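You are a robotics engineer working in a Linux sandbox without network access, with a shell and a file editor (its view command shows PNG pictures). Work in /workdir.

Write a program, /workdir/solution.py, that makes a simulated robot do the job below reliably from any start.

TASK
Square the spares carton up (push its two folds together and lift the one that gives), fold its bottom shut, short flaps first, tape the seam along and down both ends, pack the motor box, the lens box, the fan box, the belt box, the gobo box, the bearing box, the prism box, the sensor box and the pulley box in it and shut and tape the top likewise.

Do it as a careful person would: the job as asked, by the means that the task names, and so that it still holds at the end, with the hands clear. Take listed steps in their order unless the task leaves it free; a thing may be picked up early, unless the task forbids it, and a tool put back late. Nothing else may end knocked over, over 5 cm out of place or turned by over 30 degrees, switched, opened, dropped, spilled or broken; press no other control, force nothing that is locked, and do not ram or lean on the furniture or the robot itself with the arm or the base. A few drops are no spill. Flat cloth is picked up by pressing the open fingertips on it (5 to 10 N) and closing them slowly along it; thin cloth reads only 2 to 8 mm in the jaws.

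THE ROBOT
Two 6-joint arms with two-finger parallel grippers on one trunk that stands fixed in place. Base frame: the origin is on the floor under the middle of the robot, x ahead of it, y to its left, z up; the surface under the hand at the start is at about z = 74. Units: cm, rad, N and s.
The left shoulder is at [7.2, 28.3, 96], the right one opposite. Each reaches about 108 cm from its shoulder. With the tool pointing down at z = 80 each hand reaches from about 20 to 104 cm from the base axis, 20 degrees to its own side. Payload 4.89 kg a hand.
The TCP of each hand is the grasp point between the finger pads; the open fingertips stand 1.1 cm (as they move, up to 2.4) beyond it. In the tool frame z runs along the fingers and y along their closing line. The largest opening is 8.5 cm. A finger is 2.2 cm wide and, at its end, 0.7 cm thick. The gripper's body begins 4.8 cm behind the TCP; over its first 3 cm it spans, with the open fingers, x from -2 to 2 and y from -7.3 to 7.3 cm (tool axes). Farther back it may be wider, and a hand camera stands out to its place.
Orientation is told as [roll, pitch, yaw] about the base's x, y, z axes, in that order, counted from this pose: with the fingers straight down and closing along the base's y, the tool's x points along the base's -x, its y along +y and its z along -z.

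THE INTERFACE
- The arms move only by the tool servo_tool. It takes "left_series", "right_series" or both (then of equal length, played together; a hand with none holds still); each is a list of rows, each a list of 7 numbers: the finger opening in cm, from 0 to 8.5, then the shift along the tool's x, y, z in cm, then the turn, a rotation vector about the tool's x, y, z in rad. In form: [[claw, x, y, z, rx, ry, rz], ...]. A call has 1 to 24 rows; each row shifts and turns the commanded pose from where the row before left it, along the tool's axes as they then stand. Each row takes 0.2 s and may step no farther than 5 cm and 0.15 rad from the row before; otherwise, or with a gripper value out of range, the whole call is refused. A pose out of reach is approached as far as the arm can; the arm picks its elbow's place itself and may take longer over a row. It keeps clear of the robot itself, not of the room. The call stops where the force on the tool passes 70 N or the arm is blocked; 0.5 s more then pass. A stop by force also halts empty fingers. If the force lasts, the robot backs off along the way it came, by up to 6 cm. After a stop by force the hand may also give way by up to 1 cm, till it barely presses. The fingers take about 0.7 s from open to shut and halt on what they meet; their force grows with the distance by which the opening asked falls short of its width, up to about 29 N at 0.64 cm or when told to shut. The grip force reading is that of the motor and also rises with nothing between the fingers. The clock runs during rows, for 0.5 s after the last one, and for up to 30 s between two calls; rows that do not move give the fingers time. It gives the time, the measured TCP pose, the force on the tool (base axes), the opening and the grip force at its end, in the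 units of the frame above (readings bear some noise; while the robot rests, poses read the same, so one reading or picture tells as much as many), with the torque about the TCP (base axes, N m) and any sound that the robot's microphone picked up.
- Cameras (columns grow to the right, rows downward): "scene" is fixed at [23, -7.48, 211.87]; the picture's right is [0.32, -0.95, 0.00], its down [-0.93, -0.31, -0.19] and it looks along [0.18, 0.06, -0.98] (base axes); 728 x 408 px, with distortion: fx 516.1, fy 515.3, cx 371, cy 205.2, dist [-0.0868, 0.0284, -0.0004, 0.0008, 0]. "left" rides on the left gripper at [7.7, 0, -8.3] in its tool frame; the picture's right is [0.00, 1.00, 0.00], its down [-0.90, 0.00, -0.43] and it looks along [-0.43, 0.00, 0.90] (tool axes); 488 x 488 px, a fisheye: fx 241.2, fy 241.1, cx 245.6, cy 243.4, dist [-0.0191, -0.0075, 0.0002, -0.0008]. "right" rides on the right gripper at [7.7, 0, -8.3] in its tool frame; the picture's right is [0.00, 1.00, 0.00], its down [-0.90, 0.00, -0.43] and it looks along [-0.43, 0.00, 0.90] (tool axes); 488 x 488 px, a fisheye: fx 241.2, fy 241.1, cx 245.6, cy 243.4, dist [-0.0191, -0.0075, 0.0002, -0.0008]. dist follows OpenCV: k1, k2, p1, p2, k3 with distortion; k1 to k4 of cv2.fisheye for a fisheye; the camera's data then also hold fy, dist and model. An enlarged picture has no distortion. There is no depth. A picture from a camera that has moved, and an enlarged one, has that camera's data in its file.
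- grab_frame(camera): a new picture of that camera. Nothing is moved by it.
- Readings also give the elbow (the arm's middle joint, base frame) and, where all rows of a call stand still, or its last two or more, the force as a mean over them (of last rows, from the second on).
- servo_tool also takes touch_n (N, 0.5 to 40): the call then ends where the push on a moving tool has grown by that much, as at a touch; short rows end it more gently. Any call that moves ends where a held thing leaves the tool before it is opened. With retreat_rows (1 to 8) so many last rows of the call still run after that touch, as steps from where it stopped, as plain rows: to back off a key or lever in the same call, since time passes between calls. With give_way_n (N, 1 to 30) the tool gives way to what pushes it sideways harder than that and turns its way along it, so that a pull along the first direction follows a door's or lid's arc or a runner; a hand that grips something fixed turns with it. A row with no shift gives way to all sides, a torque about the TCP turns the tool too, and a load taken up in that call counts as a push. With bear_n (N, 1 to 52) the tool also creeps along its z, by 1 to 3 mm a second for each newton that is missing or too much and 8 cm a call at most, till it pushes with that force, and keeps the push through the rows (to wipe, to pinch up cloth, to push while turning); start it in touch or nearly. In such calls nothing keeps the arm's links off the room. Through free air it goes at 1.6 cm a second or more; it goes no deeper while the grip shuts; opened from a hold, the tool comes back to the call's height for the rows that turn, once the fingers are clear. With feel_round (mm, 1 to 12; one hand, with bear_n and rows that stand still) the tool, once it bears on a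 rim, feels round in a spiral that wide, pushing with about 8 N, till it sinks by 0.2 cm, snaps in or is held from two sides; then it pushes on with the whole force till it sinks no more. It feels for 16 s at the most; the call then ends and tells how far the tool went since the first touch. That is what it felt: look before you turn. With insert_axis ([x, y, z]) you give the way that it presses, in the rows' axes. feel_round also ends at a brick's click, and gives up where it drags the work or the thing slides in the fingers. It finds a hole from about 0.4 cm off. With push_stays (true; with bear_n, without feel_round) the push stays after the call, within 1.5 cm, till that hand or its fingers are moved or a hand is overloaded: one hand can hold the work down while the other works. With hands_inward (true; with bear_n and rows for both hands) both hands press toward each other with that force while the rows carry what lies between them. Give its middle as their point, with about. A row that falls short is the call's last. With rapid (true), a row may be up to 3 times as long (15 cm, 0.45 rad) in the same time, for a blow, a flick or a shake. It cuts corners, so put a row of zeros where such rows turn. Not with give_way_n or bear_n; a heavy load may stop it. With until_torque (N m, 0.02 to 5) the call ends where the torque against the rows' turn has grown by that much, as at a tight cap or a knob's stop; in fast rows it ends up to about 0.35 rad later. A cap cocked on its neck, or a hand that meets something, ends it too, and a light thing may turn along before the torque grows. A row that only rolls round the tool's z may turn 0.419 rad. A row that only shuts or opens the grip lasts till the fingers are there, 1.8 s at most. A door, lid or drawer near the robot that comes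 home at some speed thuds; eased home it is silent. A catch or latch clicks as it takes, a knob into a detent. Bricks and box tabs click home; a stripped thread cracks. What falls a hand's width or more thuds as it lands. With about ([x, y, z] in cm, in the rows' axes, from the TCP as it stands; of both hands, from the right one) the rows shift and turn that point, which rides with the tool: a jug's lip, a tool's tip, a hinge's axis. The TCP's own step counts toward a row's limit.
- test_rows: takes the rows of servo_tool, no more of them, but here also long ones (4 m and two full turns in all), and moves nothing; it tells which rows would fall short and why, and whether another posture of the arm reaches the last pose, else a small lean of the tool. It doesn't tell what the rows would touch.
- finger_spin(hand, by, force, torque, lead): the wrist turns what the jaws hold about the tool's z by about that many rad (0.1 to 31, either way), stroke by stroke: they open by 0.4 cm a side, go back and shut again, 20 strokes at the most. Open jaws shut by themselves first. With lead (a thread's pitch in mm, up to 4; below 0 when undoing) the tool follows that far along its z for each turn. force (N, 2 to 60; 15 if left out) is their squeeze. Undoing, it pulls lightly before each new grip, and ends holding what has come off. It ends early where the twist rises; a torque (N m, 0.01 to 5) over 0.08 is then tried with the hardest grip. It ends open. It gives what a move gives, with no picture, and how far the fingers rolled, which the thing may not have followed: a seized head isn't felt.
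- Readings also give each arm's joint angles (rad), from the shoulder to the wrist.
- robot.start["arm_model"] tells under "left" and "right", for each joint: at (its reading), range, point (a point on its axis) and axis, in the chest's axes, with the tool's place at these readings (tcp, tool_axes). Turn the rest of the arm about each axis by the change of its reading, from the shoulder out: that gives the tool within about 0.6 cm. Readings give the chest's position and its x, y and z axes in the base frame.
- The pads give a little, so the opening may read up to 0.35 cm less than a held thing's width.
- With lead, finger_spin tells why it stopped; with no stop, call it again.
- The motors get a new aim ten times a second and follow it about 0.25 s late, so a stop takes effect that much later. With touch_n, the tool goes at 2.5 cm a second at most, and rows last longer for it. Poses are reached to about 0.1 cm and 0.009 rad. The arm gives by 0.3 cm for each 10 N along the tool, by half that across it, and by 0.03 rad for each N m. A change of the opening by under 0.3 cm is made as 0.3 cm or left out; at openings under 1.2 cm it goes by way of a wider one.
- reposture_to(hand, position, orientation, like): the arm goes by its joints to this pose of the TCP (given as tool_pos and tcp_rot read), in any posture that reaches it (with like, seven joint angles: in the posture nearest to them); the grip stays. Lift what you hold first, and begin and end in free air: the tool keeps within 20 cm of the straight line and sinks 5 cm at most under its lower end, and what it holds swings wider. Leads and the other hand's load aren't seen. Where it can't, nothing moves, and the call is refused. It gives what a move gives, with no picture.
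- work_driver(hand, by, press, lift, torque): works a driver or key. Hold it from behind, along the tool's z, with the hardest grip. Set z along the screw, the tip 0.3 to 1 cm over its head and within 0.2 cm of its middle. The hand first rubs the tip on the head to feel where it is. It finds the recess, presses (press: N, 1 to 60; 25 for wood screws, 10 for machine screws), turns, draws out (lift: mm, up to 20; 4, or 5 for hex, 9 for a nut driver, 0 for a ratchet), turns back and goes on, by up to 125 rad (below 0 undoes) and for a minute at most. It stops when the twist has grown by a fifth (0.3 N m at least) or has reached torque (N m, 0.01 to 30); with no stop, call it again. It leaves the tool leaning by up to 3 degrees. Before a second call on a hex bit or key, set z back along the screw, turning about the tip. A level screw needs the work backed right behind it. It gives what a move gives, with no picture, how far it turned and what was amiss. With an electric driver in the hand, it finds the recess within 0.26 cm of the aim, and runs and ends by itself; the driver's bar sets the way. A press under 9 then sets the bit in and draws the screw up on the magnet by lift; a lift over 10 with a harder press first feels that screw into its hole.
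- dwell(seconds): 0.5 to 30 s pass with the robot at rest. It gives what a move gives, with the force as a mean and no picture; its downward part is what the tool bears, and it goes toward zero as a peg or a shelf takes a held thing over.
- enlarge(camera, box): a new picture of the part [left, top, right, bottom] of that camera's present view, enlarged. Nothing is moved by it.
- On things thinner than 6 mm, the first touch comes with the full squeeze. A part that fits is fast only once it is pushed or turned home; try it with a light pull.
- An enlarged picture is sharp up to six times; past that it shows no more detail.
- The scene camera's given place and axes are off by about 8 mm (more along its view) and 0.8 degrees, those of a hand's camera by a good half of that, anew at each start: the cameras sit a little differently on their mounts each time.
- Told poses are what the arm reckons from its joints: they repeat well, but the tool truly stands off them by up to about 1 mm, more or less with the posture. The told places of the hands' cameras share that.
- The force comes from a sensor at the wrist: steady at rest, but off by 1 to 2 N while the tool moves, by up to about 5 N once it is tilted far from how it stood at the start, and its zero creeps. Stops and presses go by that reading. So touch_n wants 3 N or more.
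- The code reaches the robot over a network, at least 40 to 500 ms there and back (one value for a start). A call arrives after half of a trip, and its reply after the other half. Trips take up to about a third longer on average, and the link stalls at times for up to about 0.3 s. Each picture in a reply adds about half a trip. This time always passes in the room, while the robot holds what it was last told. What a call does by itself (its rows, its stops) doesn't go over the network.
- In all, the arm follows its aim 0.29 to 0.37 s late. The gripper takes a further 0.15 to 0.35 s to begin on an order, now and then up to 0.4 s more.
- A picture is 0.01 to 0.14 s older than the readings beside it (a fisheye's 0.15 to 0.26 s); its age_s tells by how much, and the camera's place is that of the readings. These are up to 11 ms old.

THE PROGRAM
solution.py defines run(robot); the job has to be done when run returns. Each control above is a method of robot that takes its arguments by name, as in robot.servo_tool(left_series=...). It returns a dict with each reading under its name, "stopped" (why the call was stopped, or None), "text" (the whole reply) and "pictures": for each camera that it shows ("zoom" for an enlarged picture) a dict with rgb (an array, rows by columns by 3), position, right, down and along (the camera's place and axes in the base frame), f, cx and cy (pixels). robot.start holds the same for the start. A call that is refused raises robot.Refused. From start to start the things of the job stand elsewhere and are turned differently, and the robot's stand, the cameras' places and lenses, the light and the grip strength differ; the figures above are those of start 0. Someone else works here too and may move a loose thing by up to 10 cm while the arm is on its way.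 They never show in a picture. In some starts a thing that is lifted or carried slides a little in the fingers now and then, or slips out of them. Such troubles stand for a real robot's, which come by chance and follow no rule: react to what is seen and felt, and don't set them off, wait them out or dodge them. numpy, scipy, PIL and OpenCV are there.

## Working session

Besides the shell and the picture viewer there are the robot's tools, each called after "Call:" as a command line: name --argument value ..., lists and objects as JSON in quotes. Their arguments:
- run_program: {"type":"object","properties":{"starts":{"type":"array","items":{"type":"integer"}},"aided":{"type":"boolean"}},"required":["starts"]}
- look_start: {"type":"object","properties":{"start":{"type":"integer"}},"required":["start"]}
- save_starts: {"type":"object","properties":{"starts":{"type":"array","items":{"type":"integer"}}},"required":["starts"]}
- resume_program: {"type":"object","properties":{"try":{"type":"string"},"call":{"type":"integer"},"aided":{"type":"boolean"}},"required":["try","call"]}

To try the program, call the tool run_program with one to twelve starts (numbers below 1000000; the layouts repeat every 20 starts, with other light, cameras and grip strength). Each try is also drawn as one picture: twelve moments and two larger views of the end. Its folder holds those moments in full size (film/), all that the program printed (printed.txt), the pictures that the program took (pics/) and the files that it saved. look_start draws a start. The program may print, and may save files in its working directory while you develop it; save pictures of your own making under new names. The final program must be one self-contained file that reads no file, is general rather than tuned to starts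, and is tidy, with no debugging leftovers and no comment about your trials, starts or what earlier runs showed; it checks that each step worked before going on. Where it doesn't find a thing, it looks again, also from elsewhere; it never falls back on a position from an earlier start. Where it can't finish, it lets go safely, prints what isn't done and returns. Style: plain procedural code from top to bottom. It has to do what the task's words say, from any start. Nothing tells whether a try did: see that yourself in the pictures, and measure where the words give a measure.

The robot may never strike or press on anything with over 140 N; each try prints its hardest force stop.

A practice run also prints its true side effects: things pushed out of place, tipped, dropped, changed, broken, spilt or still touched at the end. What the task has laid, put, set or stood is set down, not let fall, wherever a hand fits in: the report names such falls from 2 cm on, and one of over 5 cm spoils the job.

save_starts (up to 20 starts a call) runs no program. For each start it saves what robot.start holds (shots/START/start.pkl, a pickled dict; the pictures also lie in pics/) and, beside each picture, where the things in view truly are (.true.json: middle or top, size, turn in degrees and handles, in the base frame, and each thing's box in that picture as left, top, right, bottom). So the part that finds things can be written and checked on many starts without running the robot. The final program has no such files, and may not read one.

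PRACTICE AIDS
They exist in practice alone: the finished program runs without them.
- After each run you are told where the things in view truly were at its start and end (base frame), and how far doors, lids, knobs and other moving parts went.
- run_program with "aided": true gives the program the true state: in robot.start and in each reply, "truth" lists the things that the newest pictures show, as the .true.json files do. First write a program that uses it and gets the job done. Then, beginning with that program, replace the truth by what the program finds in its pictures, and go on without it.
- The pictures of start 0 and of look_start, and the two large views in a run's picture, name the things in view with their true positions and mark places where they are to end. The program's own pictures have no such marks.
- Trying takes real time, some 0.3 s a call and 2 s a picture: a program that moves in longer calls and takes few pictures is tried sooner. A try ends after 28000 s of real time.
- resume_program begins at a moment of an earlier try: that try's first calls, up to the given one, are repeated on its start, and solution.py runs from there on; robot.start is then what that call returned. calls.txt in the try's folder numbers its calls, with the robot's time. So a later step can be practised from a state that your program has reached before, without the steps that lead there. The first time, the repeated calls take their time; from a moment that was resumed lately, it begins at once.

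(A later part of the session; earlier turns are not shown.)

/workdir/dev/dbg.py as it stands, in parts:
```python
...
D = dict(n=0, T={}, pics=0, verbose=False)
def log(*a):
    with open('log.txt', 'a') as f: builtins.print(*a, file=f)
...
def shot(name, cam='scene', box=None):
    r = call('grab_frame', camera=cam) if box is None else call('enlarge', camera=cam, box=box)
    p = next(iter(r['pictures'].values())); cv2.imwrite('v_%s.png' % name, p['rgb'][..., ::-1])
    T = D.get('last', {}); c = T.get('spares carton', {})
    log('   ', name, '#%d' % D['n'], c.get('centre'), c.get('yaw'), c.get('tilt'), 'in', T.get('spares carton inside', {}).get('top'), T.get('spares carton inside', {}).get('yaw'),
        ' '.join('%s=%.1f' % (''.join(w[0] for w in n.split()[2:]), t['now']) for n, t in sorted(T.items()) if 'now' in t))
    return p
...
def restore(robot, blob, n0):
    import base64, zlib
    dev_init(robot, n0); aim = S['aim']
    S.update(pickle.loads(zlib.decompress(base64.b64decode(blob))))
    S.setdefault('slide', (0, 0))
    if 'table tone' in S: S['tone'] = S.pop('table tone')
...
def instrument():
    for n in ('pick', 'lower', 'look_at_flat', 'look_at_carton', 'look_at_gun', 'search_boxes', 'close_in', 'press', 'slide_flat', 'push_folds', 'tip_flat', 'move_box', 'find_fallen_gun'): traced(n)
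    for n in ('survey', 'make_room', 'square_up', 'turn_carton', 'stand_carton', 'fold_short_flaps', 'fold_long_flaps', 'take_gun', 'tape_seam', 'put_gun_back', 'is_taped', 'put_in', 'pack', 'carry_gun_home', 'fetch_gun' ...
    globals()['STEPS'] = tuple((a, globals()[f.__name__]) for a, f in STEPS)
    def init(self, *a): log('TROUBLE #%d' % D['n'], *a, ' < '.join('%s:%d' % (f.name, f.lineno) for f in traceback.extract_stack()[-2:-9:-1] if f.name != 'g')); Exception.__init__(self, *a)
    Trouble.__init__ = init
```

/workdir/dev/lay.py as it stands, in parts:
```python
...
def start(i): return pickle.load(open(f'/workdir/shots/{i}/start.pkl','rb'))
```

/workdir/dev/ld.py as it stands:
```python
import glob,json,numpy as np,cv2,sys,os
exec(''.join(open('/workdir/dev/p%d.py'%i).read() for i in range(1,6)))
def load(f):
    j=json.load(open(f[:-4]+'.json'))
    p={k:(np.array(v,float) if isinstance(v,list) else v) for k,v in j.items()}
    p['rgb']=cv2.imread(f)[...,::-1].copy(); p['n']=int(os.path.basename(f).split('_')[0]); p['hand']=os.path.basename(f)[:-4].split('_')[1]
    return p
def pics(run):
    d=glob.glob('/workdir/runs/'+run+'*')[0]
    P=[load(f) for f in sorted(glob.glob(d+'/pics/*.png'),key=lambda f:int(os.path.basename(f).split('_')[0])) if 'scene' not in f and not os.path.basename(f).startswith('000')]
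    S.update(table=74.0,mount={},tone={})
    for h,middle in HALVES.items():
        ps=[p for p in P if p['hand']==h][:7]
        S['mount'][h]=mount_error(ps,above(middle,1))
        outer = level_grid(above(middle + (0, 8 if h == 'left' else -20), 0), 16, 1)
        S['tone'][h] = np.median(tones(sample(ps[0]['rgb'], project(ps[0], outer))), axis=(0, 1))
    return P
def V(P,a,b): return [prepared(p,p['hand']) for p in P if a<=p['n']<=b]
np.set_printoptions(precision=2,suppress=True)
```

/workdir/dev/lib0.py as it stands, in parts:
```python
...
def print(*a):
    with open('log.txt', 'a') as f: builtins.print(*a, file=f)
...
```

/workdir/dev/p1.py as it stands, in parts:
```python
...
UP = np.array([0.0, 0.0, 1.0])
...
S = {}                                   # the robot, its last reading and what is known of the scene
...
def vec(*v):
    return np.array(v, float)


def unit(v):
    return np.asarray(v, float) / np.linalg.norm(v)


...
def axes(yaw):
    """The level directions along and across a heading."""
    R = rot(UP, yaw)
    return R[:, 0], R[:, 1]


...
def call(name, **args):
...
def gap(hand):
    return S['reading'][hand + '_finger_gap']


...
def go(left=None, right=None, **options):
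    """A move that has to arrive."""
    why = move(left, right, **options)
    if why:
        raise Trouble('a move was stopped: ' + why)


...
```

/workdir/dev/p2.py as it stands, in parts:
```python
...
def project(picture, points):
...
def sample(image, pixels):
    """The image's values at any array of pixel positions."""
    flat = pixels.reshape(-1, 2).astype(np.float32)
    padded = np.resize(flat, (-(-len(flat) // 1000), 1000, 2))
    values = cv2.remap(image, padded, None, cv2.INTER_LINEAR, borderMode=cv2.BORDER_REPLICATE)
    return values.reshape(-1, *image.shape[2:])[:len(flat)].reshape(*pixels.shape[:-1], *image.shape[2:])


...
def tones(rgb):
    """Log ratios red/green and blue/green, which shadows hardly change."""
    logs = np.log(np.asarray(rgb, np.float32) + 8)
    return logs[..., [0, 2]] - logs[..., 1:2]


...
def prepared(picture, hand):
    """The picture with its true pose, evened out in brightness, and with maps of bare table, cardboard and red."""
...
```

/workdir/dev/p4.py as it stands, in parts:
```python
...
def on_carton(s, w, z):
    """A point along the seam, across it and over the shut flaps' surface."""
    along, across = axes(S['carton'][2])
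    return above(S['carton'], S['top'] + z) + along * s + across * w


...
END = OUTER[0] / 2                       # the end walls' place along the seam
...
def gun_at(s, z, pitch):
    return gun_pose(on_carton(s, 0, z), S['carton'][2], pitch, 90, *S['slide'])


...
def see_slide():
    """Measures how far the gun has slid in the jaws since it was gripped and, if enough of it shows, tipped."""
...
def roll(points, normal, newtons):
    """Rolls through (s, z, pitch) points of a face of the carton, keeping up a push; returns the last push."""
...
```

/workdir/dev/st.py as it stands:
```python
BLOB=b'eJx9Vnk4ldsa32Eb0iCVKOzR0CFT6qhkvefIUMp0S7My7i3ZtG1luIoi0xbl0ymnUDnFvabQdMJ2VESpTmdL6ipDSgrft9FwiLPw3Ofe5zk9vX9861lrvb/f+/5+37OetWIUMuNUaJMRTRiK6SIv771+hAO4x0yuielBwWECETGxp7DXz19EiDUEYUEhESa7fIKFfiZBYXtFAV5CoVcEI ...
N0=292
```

```bash
cd /workdir/dev; cat > rr.py <<'E'
import glob,re,sys
rows=[]
for f in sorted(glob.glob('/workdir/runs/*/log.txt')):
    n=int(f.split('/')[3][:3])
    if n<int(sys.argv[1]): continue
    for l in open(f):
        if l.startswith('     roll') and '@110' in l:
            g=l.split()[2]; ps=re.findall(r'11\.3,(-?[\d.]+)@110:(-?[\d.]+)/(-?[\d.]+)(\w?)',l)
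            ps=ps[-11:]
            first=next((p[0] for p in ps if p[3]=='r'),None)
            rows.append((float(first) if first else 9,f.split('/')[3],g,' '.join(p[1]+(p[3] or ' ') for p in ps),ps[1][2],ps[-2][2],ps[1][0]))
import collections; print(collections.Counter((r[6],r[0]) for r in rows))
rows.sort(key=lambda r:-(r[0]-float(r[6])))
for r in rows[:14]: print(*r)
print(); rows.sort(key=lambda r:-float(r[2]))
for r in rows[:25]: print(*r)
E
python3 rr.py 73
```

```text
Counter({('-5.4', -4.7): 36, ('-4.8', -4.8): 17, ('-5.4', -4.1): 12, ('-4.8', -3.6): 11, ('-4.8', -4.2): 9, ('-5.4', -3.4): 2, ('-4.8', -2.4): 1, ('-5.4', -5.4): 1, ('-5.4', -2.7): 1, ('-4.8', -3.0): 1, ('-5.4', -1.4): 1})
-1.4 104_start306 2.4 4.1  4.7  3.8  3.7  2.9  3.8  3.6  4.8r 4.7  4.4  4.0r 0.9 -0.1 -5.4
-2.7 089_start130 2.24 3.9  4.4  4.4  4.9  4.7  4.3r 4.9  5.3r 4.7  5.2  1.9r 1.2 0.7 -5.4
-2.4 073_start130 2.2 3.8  3.6  4.9  4.6  4.4  5.5r 4.5r 4.8  5.0  5.4r 1.1  1.3 0.9 -4.8
-3.4 073_start118 2.21 4.7  4.9  4.0  4.6  4.7r 4.9  6.0  4.5r 5.1  5.7r 0.8  1.2 0.8 -5.4
-3.4 097_start200 2.2 4.5  4.8  4.3  4.4  4.8r 5.0  5.4  5.1r 5.5  4.1r 0.5  1.2 0.8 -5.4
-3.0 101_start217 2.21 5.2  5.2  4.8  4.7  4.5r 4.8r 5.2  5.3  4.1  1.2r 0.7  1.1 0.5 -4.8
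-4.1 073_start108 2.25 4.4  5.3  4.2  4.7r 4.6  5.2  5.1  4.7r 5.8  5.3  1.4  1.3 0.9 -5.4
-4.1 073_start126 2.19 5.4  5.4  4.9  4.8r 4.8  5.3  5.0r 4.6  5.0  4.2r 0.3  1.1 0.7 -5.4
-4.1 073_start127 2.33 4.5  4.6  3.8  4.7r 4.2r 4.2  4.8  4.9r 5.1  4.5  4.0  0.9 0.3 -5.4
-4.1 073_start129 2.35 4.3  4.8  4.3  4.6r 4.0r 4.5  5.2  3.9r 4.2  4.7  3.5  0.6 -0.1 -5.4
-4.1 073_start132 2.39 4.4  4.3  4.2  4.5r 3.3r 3.8  4.7  4.3r 3.3  4.0  5.3  0.8 -0.1 -5.4
-4.1 076_start122 2.21 4.5  5.3  4.2  4.4r 4.7  5.1  5.4r 5.4  5.2  5.2r 0.2  1.6 1.2 -5.4
-4.1 078_start122 2.21 4.7  5.2  3.9  5.0r 4.5r 5.5  5.3  4.5r 5.9  4.7  0.7r 1.3 0.9 -5.4
-4.1 089_start121 2.2 4.4  4.6  3.6  4.6r 4.8  4.9  4.7  5.4r 4.7  5.4  0.1r 1.2 0.7 -5.4

-4.8 073_start127 2.48 3.7  3.4r 2.7  2.8  3.8  2.6  3.3s 3.2  3.2  3.2r 4.0  0.5 -1.1 -4.8
-4.8 073_start132 2.45 4.4r 4.2  3.2  3.2  4.0  3.8  3.5  3.8  4.1  3.6  3.2r 0.5 -0.7 -4.8
-1.4 104_start306 2.4 4.1  4.7  3.8  3.7  2.9  3.8  3.6  4.8r 4.7  4.4  4.0r 0.9 -0.1 -5.4
-4.1 073_start132 2.39 4.4  4.3  4.2  4.5r 3.3r 3.8  4.7  4.3r 3.3  4.0  5.3  0.8 -0.1 -5.4
-4.1 073_start129 2.35 4.3  4.8  4.3  4.6r 4.0r 4.5  5.2  3.9r 4.2  4.7  3.5  0.6 -0.1 -5.4
-3.6 097_start204 2.35 4.4  4.4  4.2  4.3r 4.0  3.9  4.5  3.7r 4.0  4.8  2.9  0.6 -0.2 -4.8
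-4.1 089_start136 2.34 4.7  4.9  4.0  3.9r 4.2r 4.3  4.0  4.7  4.5r 4.7  5.0r 0.7 -0.1 -5.4
-4.1 073_start127 2.33 4.5  4.6  3.8  4.7r 4.2r 4.2  4.8  4.9r 5.1  4.5  4.0  0.9 0.3 -5.4
-4.7 073_start123 2.28 4.2  4.7  4.2r 5.0  5.0r 4.5  4.6  4.3r 4.6  4.8  3.1r 0.9 0.4 -5.4
-4.7 089_start134 2.28 4.7  4.8  3.9r 4.9  4.1r 4.9  4.8  4.5r 5.4  4.8  3.0  1.0 0.4 -5.4
-4.1 073_start108 2.25 4.4  5.3  4.2  4.7r 4.6  5.2  5.1  4.7r 5.8  5.3  1.4  1.3 0.9 -5.4
-3.6 073_start108 2.25 5.2  5.2  4.2  4.5r 5.0  5.0  5.3r 5.5  4.5  4.2  1.0  1.1 0.6 -4.8
-4.7 073_start108 2.25 4.5  4.9  4.5r 4.5  4.9r 4.5  5.3  4.9r 5.7  5.3  0.9  1.3 0.9 -5.4
-4.7 074_start108 2.25 4.3  4.8  4.3r 4.2  4.6r 5.2  5.2  4.7r 5.3  5.5  2.1r 1.2 0.8 -5.4
-2.7 089_start130 2.24 3.9  4.4  4.4  4.9  4.7  4.3r 4.9  5.3r 4.7  5.2  1.9r 1.2 0.7 -5.4
-3.6 073_start123 2.24 5.0  4.6  4.1  4.8r 4.2  4.9  4.7r 5.4  5.1  4.7  1.6  0.9 0.4 -4.8
-3.6 073_start126 2.24 4.2  4.6  4.4  4.7r 4.7  5.2  5.0r 5.5  5.0  4.8  1.6  0.9 0.5 -4.8
-3.6 097_start209 2.24 4.7  5.5  4.1  4.6r 4.5  5.6  4.6r 5.2  4.7  3.9  0.9  1.0 0.4 -4.8
-4.7 073_start130 2.24 4.2  5.5  3.8r 4.8  4.3r 5.0  4.2  6.1r 4.9  5.3  2.1  1.2 0.8 -5.4
-4.7 088_start125 2.24 4.3  4.4  4.7r 4.5  5.0r 5.2  4.6  5.4r 5.5  5.1  1.3r 1.1 0.8 -5.4
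-4.7 089_start137 2.24 4.1  5.0  4.1r 4.7  4.5r 4.7  4.9  4.4r 4.8  5.4  2.6r 1.2 0.6 -5.4
-4.7 089_start139 2.24 4.4  4.6  4.4r 4.5  4.7r 4.7  5.1  5.1r 5.1  5.6  1.0r 0.9 0.5 -5.4
-4.7 097_start204 2.24 4.1  4.0  4.7r 4.5  4.3r 4.5  4.2  5.1r 4.2  5.5  2.5  1.1 0.5 -5.4
-4.7 097_start206 2.24 5.9  5.1  4.7r 5.0  5.1r 5.2  4.9  5.2r 5.6  4.3  1.8r 0.9 0.6 -5.4
-4.7 097_start207 2.24 5.1  5.2  4.4r 4.8  5.2r 5.1  4.4  5.4r 5.0  4.9  1.9r 1.0 0.6 -5.4
```

```bash
cd /workdir/dev; cat > rr.py <<'E'
import glob,re,sys,collections
rows=[]
for f in sorted(glob.glob('/workdir/runs/*/log.txt')):
    n=int(f.split('/')[3][:3])
    if n<int(sys.argv[1]): continue
    for l in open(f):
        if l.startswith('     roll') and '@110' in l:
            ps=re.findall(r'11\.3,(-?[\d.]+)@110:(-?[\d.]+)/(-?[\d.]+)(\w?)',l)
            land=len(ps)-9
            rows.append((ps[0][0],tuple((p[0]+p[3]) for k,p in enumerate(ps) if p[3]),f.split('/')[3][:3]+'_'+f.split('/')[3][9:]))
C=collections.defaultdict(list)
for a,b,c in rows: C[a,b].append(c)
for k in sorted(C): print(k[0],' '.join(k[1]),'|',' '.join(C[k]))
E
python3 rr.py 73; ls /workdir/runs/097_start200 | head -5;  ls /workdir/runs/097_start200 | wc -l; ls /workdir/runs/089_start130 | wc -l;
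```

```text
-4.8 -2.4r -1.8r 0.0r | 073_130
-4.8 -3.6r -1.8r | 073_123 089_135
-4.8 -3.6r -1.8r 0.0r | 089_130
-4.8 -4.2r -1.8r | 089_134
-4.8 -4.8r -1.8s 0.0r | 073_127
-4.8 -4.8r -3.0r -2.4r 0.0r | 101_217
-4.8 -4.8r -3.6r -1.2r | 097_204
-4.8 -4.8r -3.6r -1.8r | 073_108 073_126 073_129 089_137 089_140 097_205 097_209 101_218
-4.8 -4.8r -3.6r -1.8r 0.0r | 073_118 073_121 089_121 089_136 096_131 097_210
-4.8 -4.8r -4.2r -1.8r | 073_122 073_124 089_126 089_131 089_139 097_200 097_202 097_207 097_208 097_211 101_214
-4.8 -4.8r -4.2r -1.8r 0.0r | 074_108 097_201 097_203 097_206 101_212
-4.8 -4.8r 0.6r | 073_132
-5.4 -1.4r 0.6r | 104_306
-5.4 -2.7r -1.4r 0.6r | 089_130
-5.4 -3.4r -1.4r -0.1r | 073_118 097_200
-5.4 -4.1r -1.4r | 073_108
-5.4 -4.1r -1.4r 0.6r | 089_121
-5.4 -4.1r -2.1r | 089_135
-5.4 -4.1r -2.1r -0.1r | 076_122 097_210
-5.4 -4.1r -2.1r 0.6r | 102_218
-5.4 -4.1r -3.4r -0.7r 0.6r | 089_136
-5.4 -4.1r -3.4r -1.4r | 073_127 073_129 073_132
-5.4 -4.1r -3.4r -1.4r 0.6r | 078_122
-5.4 -4.7r -2.1r -0.1r | 097_203
-5.4 -4.7r -3.4r -1.4r | 073_108 073_130 089_134 097_204 097_209 101_212
-5.4 -4.7r -3.4r -1.4r -0.1r | 073_122 079_122 095_131
-5.4 -4.7r -3.4r -1.4r 0.6r | 073_121 073_123 073_125 074_108 088_125 089_137 089_139 089_140 097_201 097_205 097_206 097_207 097_208 097_211 101_218
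-5.4 -4.7r -4.1r -1.4r -0.1r | 089_131 089_133 094_131
-5.4 -4.7r -4.1r -1.4r 0.6r | 089_108
-5.4 -4.7r -4.1r -2.1r | 092_133
-5.4 -4.7r -4.1r -2.1r -0.1r | 073_124 087_122 091_133 097_202 101_214 101_217
-5.4 -5.4r -4.1r -2.1r -0.1r | 073_126 089_126
calls.txt
film
film.png
log.txt
pics
170
170
```

```bash
cd /workdir/dev; cat > tl.py <<'E'
from ld import *
import pickle,re
def legs(vs):
    out=[]
    for v,s in zip(vs,(-END,END)):
        zs=np.arange(0.6,9.01,0.1)
        pts=np.array([[on_carton(s,w,-z) for w in (-1.3,0,1.3,-5,5)] for z in zs])
        o=tones(sample(v['smooth'],project(v,pts)))@(1,-1); c=np.median(o[:,:3],axis=1)-o[:,3:].mean(1)
        on=c>0.5*np.percentile(c,85)
        out.append('%.1f'%(zs[on.argmin()] if not on.all() else 9)+('-gap-%.1f'%zs[on.argmin()+on[on.argmin():].argmax()] if on[on.argmin():].any() and not on.all() else ''))
    return out
if __name__=='__main__':
  for f in sorted(glob.glob('/workdir/runs/*/log.txt')):
    d=os.path.dirname(f)
    if int(f.split('/')[3][:3])<int(sys.argv[1]): continue
    T=open(f).read()
    for m in re.finditer(r'== (is_taped\d) at #(\d+)',T):
        n=int(m[2]); S.update(pickle.load(open(d+'/state_%s.pkl'%m[1],'rb')))
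        if 'table tone' in S: S['tone']=S.pop('table tone')
        qs=[q for q in sorted(glob.glob(d+'/q*.pkl'),key=lambda q:int(q.split('/q')[-1][:-4])) if int(q.split('/q')[-1][:-4])<=n][-2:]
        ps=[pickle.load(open(q,'rb')) for q in qs]
        try: vs=[prepared({k:(np.array(x) if isinstance(x,list) and k!='truth' else x) for k,x in p.items()},p['cam']) for p in ps]
        except Exception as e: print(d,e); continue
        l=[x for x in T[:m.start()].split('\n') if x.startswith('     roll') and '@110' in x]
        r=' '.join(p[0]+p[3] for p in re.findall(r'11\.3,(-?[\d.]+)@110:(-?[\d.]+)/(-?[\d.]+)(\w?)',l[-1]) if p[3]) if l else ''
        print(d.split('/')[-1],S['top'],*legs(vs),'|',r)
E
python3 tl.py 73 | sort -k2,2 -k4,4
```

```text
089_start130 10.2 0.6-gap-4.3 0.6-gap-6.3 | -2.7r -1.4r 0.6r
097_start200 10.2 0.6-gap-4.5 0.6-gap-6.3 | -3.4r -1.4r -0.1r
089_start130 10.2 9.0 4.2-gap-6.3 | -3.6r -1.8r 0.0r
073_start108 10.2 9.0 9.0 | -4.8r -3.6r -1.8r
073_start118 10.2 9.0 9.0 | -4.8r -3.6r -1.8r 0.0r
073_start121 10.2 9.0 9.0 | -4.8r -3.6r -1.8r 0.0r
073_start122 10.2 9.0 9.0 | -4.8r -4.2r -1.8r
073_start123 10.2 9.0 9.0 | -3.6r -1.8r
073_start124 10.2 9.0 9.0 | -4.8r -4.2r -1.8r
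073_start126 10.2 9.0 9.0 | -4.8r -3.6r -1.8r
073_start127 10.2 9.0 9.0 | -4.8r -1.8s 0.0r
073_start129 10.2 9.0 9.0 | -4.8r -3.6r -1.8r
073_start130 10.2 9.0 9.0 | -2.4r -1.8r 0.0r
073_start132 10.2 9.0 9.0 | -4.8r 0.6r
089_start121 10.2 9.0 9.0 | -4.8r -3.6r -1.8r 0.0r
089_start126 10.2 9.0 9.0 | -4.8r -4.2r -1.8r
089_start131 10.2 9.0 9.0 | -4.8r -4.2r -1.8r
089_start134 10.2 9.0 9.0 | -4.2r -1.8r
089_start135 10.2 9.0 9.0 | -3.6r -1.8r
089_start136 10.2 9.0 9.0 | -4.8r -3.6r -1.8r 0.0r
089_start137 10.2 9.0 9.0 | -4.8r -3.6r -1.8r
089_start139 10.2 9.0 9.0 | -4.8r -4.2r -1.8r
089_start140 10.2 9.0 9.0 | -4.8r -3.6r -1.8r
096_start131 10.2 9.0 9.0 | -4.8r -3.6r -1.8r 0.0r
097_start200 10.2 9.0 9.0 | -4.8r -4.2r -1.8r
097_start201 10.2 9.0 9.0 | -4.8r -4.2r -1.8r 0.0r
097_start202 10.2 9.0 9.0 | -4.8r -4.2r -1.8r
097_start203 10.2 9.0 9.0 | -4.8r -4.2r -1.8r 0.0r
097_start204 10.2 9.0 9.0 | -4.8r -3.6r -1.2r
097_start205 10.2 9.0 9.0 | -4.8r -3.6r -1.8r
097_start206 10.2 9.0 9.0 | -4.8r -4.2r -1.8r 0.0r
097_start207 10.2 9.0 9.0 | -4.8r -4.2r -1.8r
097_start208 10.2 9.0 9.0 | -4.8r -4.2r -1.8r
097_start209 10.2 9.0 9.0 | -4.8r -3.6r -1.8r
097_start210 10.2 9.0 9.0 | -4.8r -3.6r -1.8r 0.0r
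097_start211 10.2 9.0 9.0 | -4.8r -4.2r -1.8r
101_start212 10.2 9.0 9.0 | -4.8r -4.2r -1.8r 0.0r
101_start214 10.2 9.0 9.0 | -4.8r -4.2r -1.8r
101_start217 10.2 9.0 9.0 | -4.8r -3.0r -2.4r 0.0r
101_start218 10.2 9.0 9.0 | -4.8r -3.6r -1.8r
087_start122 17.45 0.6-gap-0.7 0.7-gap-0.8 | 
073_start121 17.45 0.6-gap-2.3 0.8-gap-1.5 | 
097_start210 17.45 6.1 3.9 | -4.1r -2.1r -0.1r
073_start118 17.45 6.2 4.0 | -3.4r -1.4r -0.1r
089_start130 17.45 6.1 4.0 | -2.7r -1.4r 0.6r
097_start200 17.45 6.2 4.0 | -3.4r -1.4r -0.1r
073_start124 17.45 6.1 5.8 | -4.7r -4.1r -2.1r -0.1r
073_start108 17.45 0.6-gap-0.8 5.9 | -4.7r -3.4r -1.4r
073_start108 17.45 6.1 5.9 | -4.1r -1.4r
073_start123 17.45 6.1 5.9 | -4.7r -3.4r -1.4r 0.6r
074_start108 17.45 6.2 5.9 | -4.7r -3.4r -1.4r 0.6r
089_start134 17.45 6.1 5.9 | -4.7r -3.4r -1.4r
089_start137 17.45 6.2 5.9 | -4.7r -3.4r -1.4r 0.6r
097_start204 17.45 6.2 5.9 | -4.7r -3.4r -1.4r
073_start122 17.45 6.1 6.0 | -4.7r -3.4r -1.4r -0.1r
073_start129 17.45 6.2 6.0 | -4.1r -3.4r -1.4r
073_start130 17.45 6.1 6.0 | -4.7r -3.4r -1.4r
087_start122 17.45 6.2 6.0 | -4.7r -4.1r -2.1r -0.1r
089_start136 17.45 6.2 6.0 | -4.1r -3.4r -0.7r 0.6r
089_start139 17.45 6.1 6.0 | -4.7r -3.4r -1.4r 0.6r
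089_start140 17.45 6.3 6.0 | -4.7r -3.4r -1.4r 0.6r
092_start133 17.45 6.2 6.0 | -4.7r -4.1r -2.1r
097_start201 17.45 6.1 6.0 | -4.7r -3.4r -1.4r 0.6r
097_start202 17.45 6.2 6.0 | -4.7r -4.1r -2.1r -0.1r
097_start205 17.45 6.1 6.0 | -4.7r -3.4r -1.4r 0.6r
097_start207 17.45 6.2 6.0 | -4.7r -3.4r -1.4r 0.6r
097_start208 17.45 6.2 6.0 | -4.7r -3.4r -1.4r 0.6r
101_start217 17.45 6.2 6.0 | -4.7r -4.1r -2.1r -0.1r
073_start121 17.45 6.1 6.1 | -4.7r -3.4r -1.4r 0.6r
073_start125 17.45 0.6-gap-0.9 6.1 | -4.7r -3.4r -1.4r 0.6r
073_start126 17.45 6.2 6.1 | -5.4r -4.1r -2.1r -0.1r
073_start127 17.45 6.2 6.1 | -4.1r -3.4r -1.4r
073_start132 17.45 6.2 6.1 | -4.1r -3.4r -1.4r
088_start125 17.45 0.6-gap-1.0 6.1 | 
088_start125 17.45 6.1 6.1 | -4.7r -3.4r -1.4r 0.6r
089_start121 17.45 6.2 6.1 | -4.1r -1.4r 0.6r
089_start126 17.45 6.2 6.1 | -5.4r -4.1r -2.1r -0.1r
089_start131 17.45 6.2 6.1 | -4.7r -4.1r -1.4r -0.1r
089_start135 17.45 6.2 6.1 | -4.1r -2.1r
090_start133 17.45 0.6-gap-0.7 6.1 | 
091_start133 17.45 0.6-gap-0.7 6.1 | -4.7r -4.1r -2.1r -0.1r
094_start131 17.45 6.3 6.1 | -4.7r -4.1r -1.4r -0.1r
095_start131 17.45 6.3 6.1 | -4.7r -3.4r -1.4r -0.1r
097_start203 17.45 6.2 6.1 | -4.7r -2.1r -0.1r
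097_start206 17.45 6.2 6.1 | -4.7r -3.4r -1.4r 0.6r
097_start209 17.45 6.3 6.1 | -4.7r -3.4r -1.4r
097_start211 17.45 6.1 6.1 | -4.7r -3.4r -1.4r 0.6r
101_start212 17.45 6.1 6.1 | -4.7r -3.4r -1.4r
101_start214 17.45 6.3 6.1 | -4.7r -4.1r -2.1r -0.1r
101_start218 17.45 6.3 6.1 | -4.7r -3.4r -1.4r 0.6r
102_start218 17.45 6.4 6.2 | -4.1r -2.1r 0.6r
```

```bash
cd /workdir/dev; cat > t2.py <<'E'
def where(tag):
    shot('a','scene'); g=D['T']['red tape gun']; c,h=vec(*g['centre']),vec(*g['handles'][0]); i=D['T']['spares carton inside']
    along,across=axes(i['yaw']); o=vec(*i['top'])+UP*0.85
    loc=lambda p: vec((p-o)@along,(p-o)@across,(p-o)[2])
    c,h=loc(c),loc(h); d=unit(c-h)
    log(tag,'centre',c,'handle',h,'lateral at roller %.2f'%(c[1]+(c[1]-h[1]+0.025*0)*14.15/9.35),'mine',S['carton'],'true',i['top'],i['yaw'],g)
def run(robot):
    restore(robot,BLOB,N0); instrument()
    try:
        see_slide()
        land(END,-4.9,110,(1,0),5.5); roll([(END,-4.9,110)]*3,(1,0),5.5); where('landed')
        c0=S['carton'].copy(); across=axes(c0[2])[1]
        for w in (0.3,0.6,0.9,1.2,0.6,0,-0.3,-0.6,-0.9,-1.2,-1.5):
            S['carton']=c0+across*w; log('w',w)
            roll([(END,-4.9,110)]*2,(1,0),5.5)
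        where('end')
    except Exception: log(traceback.format_exc())
E
./mk.sh p1.py p2.py p3.py p4.py p5.py dbg.py st.py t2.py
```

```text
(no output)
```

Call:
resume_program --try "103_start306" --call 292 --aided true

```text
start 306: the program ran to its end; ended at 554 s after 35 calls; force stops 0; side effects: sp carton back bottom is still touched; sp carton front bottom is still touched; sp gun is still touched; picture: runs/105_start306/film.png
truly, at the start (base frame, cm): spares carton middle [53.3, -23.9, 74.2], turned -100.0 degrees; motor box middle [69.0, 19.9, 75.8], turned 62.0 degrees; spares carton inside top [49.1, -23.1, 81.8], turned -100.0 degrees; lens box middle [71.2, -7.1, 75.6], turned -11.0 degrees; fan box middle [37.2, 12.9, 75.2], turned -106.0 degrees; belt box middle [47.3, -5.1, 75.1], turned -113.0 degrees; gobo box middle [42.8, 5.1, 75.0], turned -110.0 degrees; bearing box middle [51.2, 11.5, 75.4], turned -1.0 degrees; prism box middle [73.2, 5.0, 75.5], turned -143.0 degrees; sensor box middle [62.7, 9.2, 75.0], turned -107.0 degrees; pulley box middle [55.3, -6.6, 75.3], turned -88.0 degrees; spares carton back wall middle [50.6, -38.6, 75.1], turned to 178.0 degrees (shut 90.0, open 0.0); spares carton left wall middle [53.9, -20.4, 74.8], turned to 2.0 degrees (shut 90.0, open 0.0); spares carton front top flap middle [61.7, -25.4, 74.2], turned to 0.0 degrees (shut 90.0, open 0.0); spares carton left top flap middle [62.0, -21.9, 74.8], turned to 0.0 degrees (shut 90.0, open 0.0); spares carton back top flap middle [59.1, -40.2, 75.1], turned to 0.0 degrees (shut 90.0, open 0.0)
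truly, at the end (base frame, cm): spares carton middle [44.7, -19.4, 86.4], turned -55.0 degrees; motor box middle [69.0, 19.9, 75.8], turned 62.0 degrees; spares carton inside top [51.0, -15.0, 90.6], turned -55.0 degrees; lens box middle [68.5, 28.5, 75.6], turned -55.0 degrees; fan box middle [38.5, 14.8, 75.2], turned -55.0 degrees; belt box middle [52.7, 22.7, 75.1], turned -145.0 degrees; gobo box middle [44.9, 20.1, 75.0], turned -55.0 degrees; bearing box middle [51.3, 14.8, 75.4], turned 35.0 degrees; prism box middle [61.2, 23.5, 75.5], turned -145.0 degrees; sensor box middle [61.6, 14.7, 75.0], turned -144.0 degrees; pulley box middle [38.5, 25.4, 75.3], turned -54.0 degrees; spares carton left bottom flap middle [46.8, -9.2, 90.8], turned to 90.0 degrees (shut 90.0, open 0.0); spares carton left wall middle [44.7, -6.0, 86.4], turned to 88.3 degrees (shut 90.0, open 0.0); red tape gun middle [61.0, -32.6, 98.3], turned 115.0 degrees; spares carton front bottom flap middle [47.8, -17.2, 91.2], turned to 90.3 degrees (shut 90.0, open 0.0); spares carton back bottom flap middle [54.4, -13.1, 91.2], turned to 90.3 degrees (shut 90.0, open 0.0)
truly, parts that move: spares carton back wall turns from 90 (shut) to 0 (open) degrees: 178 at the start, 178 to 178 on the way, 178 at the end; spares carton left wall turns from 90 (shut) to 0 (open) degrees: 2 at the start, 2 to 88.3 on the way, 88.3 at the end; spares carton front top flap turns from 90 (shut) to 0 (open) degrees: 0 at the start, 0 to 0 on the way, 0 at the end; spares carton left top flap turns from 90 (shut) to 0 (open) degrees: 0 at the start, 0 to 0 on the way, 0 at the end; spares carton back top flap turns from 90 (shut) to 0 (open) degrees: 0 at the start, 0 to 0 on the way, 0 at the end; spares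 carton left bottom flap turns from 90 (shut) to 0 (open) degrees: 90 at the start, 90 to 90 on the way, 90 at the end; spares carton front bottom flap turns from 90 (shut) to 0 (open) degrees: 90.3 at the start, 90.3 to 90.3 on the way, 90.3 at the end; spares carton back bottom flap turns from 90 (shut) to 0 (open) degrees: 90.3 at the start, 90.3 to 90.3 on the way, 90.3 at the end
```

```bash
cd /workdir/dev; cut -c1-520 /workdir/runs/105_start306/log.txt
```

```text
   slide #293 0.13 2.6 true 0.17 2.4
   slide #296 0.13 2.7 true 0.20 2.3
     roll #305 2.24 11.3,-4.9@110:0.5/1.9 11.3,-4.9@110:1.6/1.6 11.3,-4.9@110:1.5/1.2 11.3,-4.9@110:4.3/1.1 11.3,-4.9@110:4.4/1.0 11.3,-4.9@110:5.0/1.0 11.3,-4.9@110:4.1/0.9
    a #306 [44.7, -19.4, 86.4] -55.0 90 in [51.0, -15.0, 90.6] -55.0 bbf=90.3 fbf=90.3 lbf=90.0 lw=88.3
landed centre [21.63 -0.49  6.95] handle [22.73 -0.66 16.35] lateral at roller -0.25 mine [ 50.97 -14.95 -56.12] true [51.0, -15.0, 90.6] -55.0 {'name': 'red tape gun', 'centre': [63.0, -33.0, 98.4], 'size': [30.7, 12.5, 5.8], 'yaw': 121.0, 'tilt': 91, 'foot_top_z': [81.8, 114.9], 'handles': [[63.5, -34.0, 107.8]]}
w 0.3
     roll #308 2.24 11.3,-4.9@110:4.5/0.8 11.3,-4.9@110:4.5/0.7
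w 0.6
     roll #310 2.28 11.3,-4.9@110:4.0/0.6 11.3,-4.9@110:3.0/0.4
w 0.9
     roll #312 2.32 11.3,-4.9@110:4.9/0.3 11.3,-4.9@110:4.3/0.2
w 1.2
     roll #314 2.36 11.3,-4.9@110:4.8/0.1 11.3,-4.9@110:4.2/0.0
w 0.6
     roll #316 2.4 11.3,-4.9@110:3.9/-0.1 11.3,-4.9@110:4.6/-0.2
w 0
     roll #318 2.4 11.3,-4.9@110:4.8/-0.2 11.3,-4.9@110:4.7/-0.3
w -0.3
     roll #320 2.44 11.3,-4.9@110:4.1/-0.4 11.3,-4.9@110:4.9/-0.5
w -0.6
     roll #322 2.44 11.3,-4.9@110:4.5/-0.5 11.3,-4.9@110:4.7/-0.6
w -0.9
     roll #324 2.48 11.3,-4.9@110:4.1/-0.7 11.3,-4.9@110:3.8/-0.9
w -1.2
     roll #326 2.48 11.3,-4.9@110:4.0/-1.0 11.3,-4.9@110:4.2/-1.1
w -1.5
TROUBLE #327 the tape gun slipped out of the jaws roll:1357 < roll:1708 < run:1739 < <module>:74 < _run_code:88 < _run_module_as_main:203
Traceback (most recent call last):
  File "solution.py", line 1739, in run
    roll([(END,-4.9,110)]*2,(1,0),5.5)
    ~~~~^^^^^^^^^^^^^^^^^^^^^^^^^^^^^^
  File "solution.py", line 1708, in roll
    push = _roll([p], normal, newtons)
  File "solution.py", line 1357, in roll
    raise Trouble('the tape gun slipped out of the jaws')
<run_path>.Trouble: the tape gun slipped out of the jaws
```

```bash
cd /workdir/dev; cat > t2.py <<'E'
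def run(robot):
    restore(robot,BLOB,N0); instrument()
    try:
        see_slide()
        c0=S['carton'].copy()
        for dyaw,pitch,N in ((0,110,4.5),(3,110,4.5),(-3,110,4.5),(0,125,6),(0,140,8)):
            S['carton']=c0+vec(0,0,dyaw); S['carton'][:2]+=((axes(c0[2])[0]-axes(c0[2]+dyaw)[0])*12.5)[:2]
            log('TEST',dyaw,pitch,N); S['heard']=''
            land(END,-5.4,pitch,(1,0),N); roll([(END,z,pitch) for z in (-5.4,-5.4,-5,-4.6,-4.2)],(1,0),N)
            if 'rip' in S['heard']: break
            go(right=gun_at(END+2.8,-4.6,pitch),step=1,turn=0.08)
    except Exception: log(traceback.format_exc())
E
./mk.sh p1.py p2.py p3.py p4.py p5.py dbg.py st.py t2.py
```

```text
(no output)
```

Call:
resume_program --try "103_start306" --call 292 --aided true

```text
start 306: the program ran to its end; ended at 598 s after 76 calls; force stops 0; side effects: sp carton back bottom is still touched; sp carton front bottom is still touched; sp gun is still touched; picture: runs/106_start306/film.png
truly, at the start (base frame, cm): spares carton middle [53.3, -23.9, 74.2], turned -100.0 degrees; motor box middle [69.0, 19.9, 75.8], turned 62.0 degrees; spares carton inside top [49.1, -23.1, 81.8], turned -100.0 degrees; lens box middle [71.2, -7.1, 75.6], turned -11.0 degrees; fan box middle [37.2, 12.9, 75.2], turned -106.0 degrees; belt box middle [47.3, -5.1, 75.1], turned -113.0 degrees; gobo box middle [42.8, 5.1, 75.0], turned -110.0 degrees; bearing box middle [51.2, 11.5, 75.4], turned -1.0 degrees; prism box middle [73.2, 5.0, 75.5], turned -143.0 degrees; sensor box middle [62.7, 9.2, 75.0], turned -107.0 degrees; pulley box middle [55.3, -6.6, 75.3], turned -88.0 degrees; spares carton back wall middle [50.6, -38.6, 75.1], turned to 178.0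 degrees (shut 90.0, open 0.0); spares carton left wall middle [53.9, -20.4, 74.8], turned to 2.0 degrees (shut 90.0, open 0.0); spares carton front top flap middle [61.7, -25.4, 74.2], turned to 0.0 degrees (shut 90.0, open 0.0); spares carton left top flap middle [62.0, -21.9, 74.8], turned to 0.0 degrees (shut 90.0, open 0.0); spares carton back top flap middle [59.1, -40.2, 75.1], turned to 0.0 degrees (shut 90.0, open 0.0)
truly, at the end (base frame, cm): spares carton middle [44.7, -19.4, 86.4], turned -55.0 degrees; motor box middle [69.0, 19.9, 75.8], turned 62.0 degrees; spares carton inside top [51.0, -15.0, 90.6], turned -55.0 degrees; lens box middle [68.5, 28.5, 75.6], turned -55.0 degrees; fan box middle [38.5, 14.8, 75.2], turned -55.0 degrees; belt box middle [52.7, 22.7, 75.1], turned -145.0 degrees; gobo box middle [44.9, 20.1, 75.0], turned -55.0 degrees; bearing box middle [51.3, 14.8, 75.4], turned 35.0 degrees; prism box middle [61.2, 23.5, 75.5], turned -145.0 degrees; sensor box middle [61.6, 14.7, 75.0], turned -144.0 degrees; pulley box middle [38.5, 25.4, 75.3], turned -54.0 degrees; spares carton left bottom flap middle [46.8, -9.2, 90.8], turned to 90.0 degrees (shut 90.0, open 0.0); spares carton left wall middle [44.7, -6.0, 86.4], turned to 88.3 degrees (shut 90.0, open 0.0); spares carton front bottom flap middle [47.8, -17.2, 91.2], turned to 90.3 degrees (shut 90.0, open 0.0); red tape gun middle [66.7, -38.6, 92.0], turned 123.0 degrees; spares carton back bottom flap middle [54.4, -13.1, 91.2], turned to 90.3 degrees (shut 90.0, open 0.0)
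truly, parts that move: spares carton back wall turns from 90 (shut) to 0 (open) degrees: 178 at the start, 178 to 178 on the way, 178 at the end; spares carton left wall turns from 90 (shut) to 0 (open) degrees: 2 at the start, 2 to 88.3 on the way, 88.3 at the end; spares carton front top flap turns from 90 (shut) to 0 (open) degrees: 0 at the start, 0 to 0 on the way, 0 at the end; spares carton left top flap turns from 90 (shut) to 0 (open) degrees: 0 at the start, 0 to 0 on the way, 0 at the end; spares carton back top flap turns from 90 (shut) to 0 (open) degrees: 0 at the start, 0 to 0 on the way, 0 at the end; spares carton left bottom flap turns from 90 (shut) to 0 (open) degrees: 90 at the start, 90 to 90 on the way, 90 at the end; spares carton front bottom flap turns from 90 (shut) to 0 (open) degrees: 90.3 at the start, 90.3 to 90.3 on the way, 90.3 at the end; spares carton back bottom flap turns from 90 (shut) to 0 (open) degrees: 90.3 at the start, 90.3 to 90.3 on the way, 90.3 at the end
```

```bash
cd /workdir/dev; cut -c1-520 /workdir/runs/106_start306/log.txt
```

```text
   slide #293 0.13 2.6 true 0.17 2.4
TEST 0 110 4.5
   slide #296 0.13 2.7 true 0.22 2.7
     roll #307 2.24 11.3,-5.4@110:0.6/1.9 11.3,-5.4@110:1.9/1.6 11.3,-5.4@110:2.3/1.3 11.3,-5.4@110:4.5/1.2 11.3,-5.4@110:3.9/1.2 11.3,-5.4@110:3.9/1.1 11.3,-5.0@110:3.8/1.0 11.3,-4.6@110:3.7/1.0 11.3,-4.2@110:3.8/0.9
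TEST 3 110 4.5
   slide #311 0.18 3.2 true 0.18 3.5
     roll #322 2.28 11.3,-5.4@110:-0.3/1.9 11.3,-5.4@110:-0.7/1.6 11.3,-5.4@110:2.5/1.3 11.3,-5.4@110:2.9/1.1 11.3,-5.4@110:3.1/1.0 11.3,-5.4@110:3.6/0.9 11.3,-5.0@110:2.8/0.7 11.3,-4.6@110:3.9/0.7 11.3,-4.2@110:3.2/0.6
TEST -3 110 4.5
   slide #326 0.29 3.7 true 0.29 4.0
     roll #337 2.28 11.3,-5.4@110:-0.1/1.9 11.3,-5.4@110:-1.6/1.6 11.3,-5.4@110:1.8/1.3 11.3,-5.4@110:3.2/1.1 11.3,-5.4@110:3.7/1.0 11.3,-5.4@110:3.2/0.9 11.3,-5.0@110:3.4/0.8 11.3,-4.6@110:3.2/0.7 11.3,-4.2@110:4.2/0.7
TEST 0 125 6
   slide #341 0.40 3.9 true 0.40 4.0
     roll #352 2.32 11.3,-5.4@125:0.6/1.9 11.3,-5.4@125:0.3/1.6 11.3,-5.4@125:3.4/1.3 11.3,-5.4@125:4.2/1.1 11.3,-5.4@125:4.9/1.0 11.3,-5.4@125:4.4/0.9 11.3,-5.0@125:3.3/0.7 11.3,-4.6@125:4.2/0.6 11.3,-4.2@125:3.5/0.4
TEST 0 140 8
   slide #356 0.51 4.5 true 0.43 4.6
     roll #367 2.36 11.3,-5.4@140:0.8/1.9 11.3,-5.4@140:0.9/1.6 11.3,-5.4@140:3.1/1.3 11.3,-5.4@140:6.3/1.1 11.3,-5.4@140:6.6/1.1 11.3,-5.4@140:6.7/1.0 11.3,-5.0@140:4.8/0.8 11.3,-4.6@140:4.2/0.7 11.3,-4.2@140:4.7/0.5
```

```bash
cd /workdir/dev; cat > t2.py <<'E'
def where(tag):
    call('grab_frame',camera='scene'); g=D['T']['red tape gun']; c,h=vec(*g['centre']),vec(*g['handles'][0]); i=D['T']['spares carton inside']
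    along,across=axes(i['yaw']); o=vec(*i['top'])+UP*0.85
    loc=lambda p: vec((p-o)@along,(p-o)@across,(p-o)[2])
    c,h=loc(c),loc(h); a=np.arctan2(h[0]-c[0],h[2]-c[2])+np.arctan(1.6/9.35)
    log('   ',tag,'pitch %.1f roller s %.2f z %.2f w %.2f'%(90+np.degrees(a),c[0]-14.15*np.sin(a)-5.05*np.cos(a),c[2]-14.15*np.cos(a)+5.05*np.sin(a),c[1]+(c[1]-h[1])*14.15/9.35),gap('right'),D.pop('rolls',''))
def run(robot):
    restore(robot,BLOB,N0); instrument()
    try:
        see_slide()
        land(END,-4.2,110,(1,0),5.5); where('landed')
        for z in (-4.2,-4.0,-3.7,-3.4,-3,-2.5,-2,-1.5,-1):
            roll([(END,z,110)],(1,0),5.5); where(z)
    except Exception: log(traceback.format_exc())
E
./mk.sh p1.py p2.py p3.py p4.py p5.py dbg.py st.py t2.py
```

```text
(no output)
```

Call:
resume_program --try "103_start306" --call 292 --aided true

```text
start 306: the program ran to its end; ended at 541 s after 29 calls; force stops 0; side effects: sp carton back bottom is still touched; sp carton front bottom is still touched; sp gun is still touched; picture: runs/107_start306/film.png
truly, at the start (base frame, cm): spares carton middle [53.3, -23.9, 74.2], turned -100.0 degrees; motor box middle [69.0, 19.9, 75.8], turned 62.0 degrees; spares carton inside top [49.1, -23.1, 81.8], turned -100.0 degrees; lens box middle [71.2, -7.1, 75.6], turned -11.0 degrees; fan box middle [37.2, 12.9, 75.2], turned -106.0 degrees; belt box middle [47.3, -5.1, 75.1], turned -113.0 degrees; gobo box middle [42.8, 5.1, 75.0], turned -110.0 degrees; bearing box middle [51.2, 11.5, 75.4], turned -1.0 degrees; prism box middle [73.2, 5.0, 75.5], turned -143.0 degrees; sensor box middle [62.7, 9.2, 75.0], turned -107.0 degrees; pulley box middle [55.3, -6.6, 75.3], turned -88.0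 degrees; spares carton back wall middle [50.6, -38.6, 75.1], turned to 178.0 degrees (shut 90.0, open 0.0); spares carton left wall middle [53.9, -20.4, 74.8], turned to 2.0 degrees (shut 90.0, open 0.0); spares carton front top flap middle [61.7, -25.4, 74.2], turned to 0.0 degrees (shut 90.0, open 0.0); spares carton left top flap middle [62.0, -21.9, 74.8], turned to 0.0 degrees (shut 90.0, open 0.0); spares carton back top flap middle [59.1, -40.2, 75.1], turned to 0.0 degrees (shut 90.0, open 0.0)
truly, at the end (base frame, cm): spares carton middle [44.7, -19.4, 86.4], turned -55.0 degrees; motor box middle [69.0, 19.9, 75.8], turned 62.0 degrees; spares carton inside top [51.0, -15.0, 90.6], turned -55.0 degrees; lens box middle [68.5, 28.5, 75.6], turned -55.0 degrees; fan box middle [38.5, 14.8, 75.2], turned -55.0 degrees; belt box middle [52.7, 22.7, 75.1], turned -145.0 degrees; gobo box middle [44.9, 20.1, 75.0], turned -55.0 degrees; bearing box middle [51.3, 14.8, 75.4], turned 35.0 degrees; prism box middle [61.2, 23.5, 75.5], turned -145.0 degrees; sensor box middle [61.6, 14.7, 75.0], turned -144.0 degrees; pulley box middle [38.5, 25.4, 75.3], turned -54.0 degrees; spares carton left bottom flap middle [46.8, -9.2, 90.8], turned to 90.0 degrees (shut 90.0, open 0.0); spares carton left wall middle [44.7, -6.0, 86.4], turned to 88.3 degrees (shut 90.0, open 0.0); red tape gun middle [62.6, -32.4, 102.1], turned 120.0 degrees; spares carton front bottom flap middle [47.8, -17.2, 91.2], turned to 90.3 degrees (shut 90.0, open 0.0); spares carton back bottom flap middle [54.4, -13.1, 91.2], turned to 90.3 degrees (shut 90.0, open 0.0)
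truly, parts that move: spares carton back wall turns from 90 (shut) to 0 (open) degrees: 178 at the start, 178 to 178 on the way, 178 at the end; spares carton left wall turns from 90 (shut) to 0 (open) degrees: 2 at the start, 2 to 88.3 on the way, 88.3 at the end; spares carton front top flap turns from 90 (shut) to 0 (open) degrees: 0 at the start, 0 to 0 on the way, 0 at the end; spares carton left top flap turns from 90 (shut) to 0 (open) degrees: 0 at the start, 0 to 0 on the way, 0 at the end; spares carton back top flap turns from 90 (shut) to 0 (open) degrees: 0 at the start, 0 to 0 on the way, 0 at the end; spares carton left bottom flap turns from 90 (shut) to 0 (open) degrees: 90 at the start, 90 to 90 on the way, 90 at the end; spares carton front bottom flap turns from 90 (shut) to 0 (open) degrees: 90.3 at the start, 90.3 to 90.3 on the way, 90.3 at the end; spares carton back bottom flap turns from 90 (shut) to 0 (open) degrees: 90.3 at the start, 90.3 to 90.3 on the way, 90.3 at the end
```

```bash
cd /workdir/dev; cut -c1-520 /workdir/runs/107_start306/log.txt
```

```text
   slide #293 0.13 2.6 true 0.17 2.4
   slide #296 0.13 2.7 true 0.19 2.8
    landed pitch 106.8 roller s 12.97 z -4.53 w -0.11 2.2 ['11.3,-4.2@110:0.2/1.9', '11.3,-4.2@110:2.2/1.6', '11.3,-4.2@110:1.6/1.2', '11.3,-4.2@110:4.1/1.1']
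    -4.2 pitch 106.9 roller s 12.82 z -4.52 w -0.13 2.24 ['11.3,-4.2@110:4.4/1.0']
    -4.0 pitch 106.4 roller s 12.88 z -4.41 w -0.30 2.24 ['11.3,-4.0@110:3.2/0.8']
    -3.7 pitch 105.5 roller s 12.89 z -4.23 w -0.15 2.24 ['11.3,-3.7@110:3.4/0.6']
    -3.4 pitch 104.7 roller s 13.02 z -4.06 w -0.20 2.28 ['11.3,-3.4@110:4.2/0.5']
    -3 pitch 104.2 roller s 13.04 z -3.73 w -0.23 2.28 ['11.3,-3.0@110:3.4/0.4']
    -2.5 pitch 103.9 roller s 12.98 z -3.38 w -0.13 2.32 ['11.3,-2.5@110:2.8/0.1']
    -2 pitch 103.4 roller s 12.86 z -2.95 w -0.18 2.36 ['11.3,-2.0@110:3.9/0.0r']
    -1.5 pitch 102.5 roller s 12.99 z -2.57 w -0.23 2.36 ['11.3,-1.5@110:3.8/-0.1']
    -1 pitch 102.0 roller s 13.02 z -2.14 w -0.25 2.4 ['11.3,-1.0@110:3.6/-0.3']
```

```bash
cd /workdir/dev; python3 - <<'E'
s=open('t2.py').read()
a=s.index("        land(END"); b=s.index("    except")
s=s[:a]+"""        land(END,-4.1,135,(1,0),5); where('landed')
        for z,N in ((-4.1,6),(-4.1,7),(-4.1,7),(-4.1,7),(-3.7,5.5),(-3.4,5.5),(-3,5.5),(-2.5,5.5),(-2,5.5),(-1.5,5.5),(-1,5.5),(-0.5,5.5)):
            roll([(END,z,135)],(1,0),N); where(z)
"""+s[b:]
open('t2.py','w').write(s)
E
./mk.sh p1.py p2.py p3.py p4.py p5.py dbg.py st.py t2.py
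```

```text
(no output)
```

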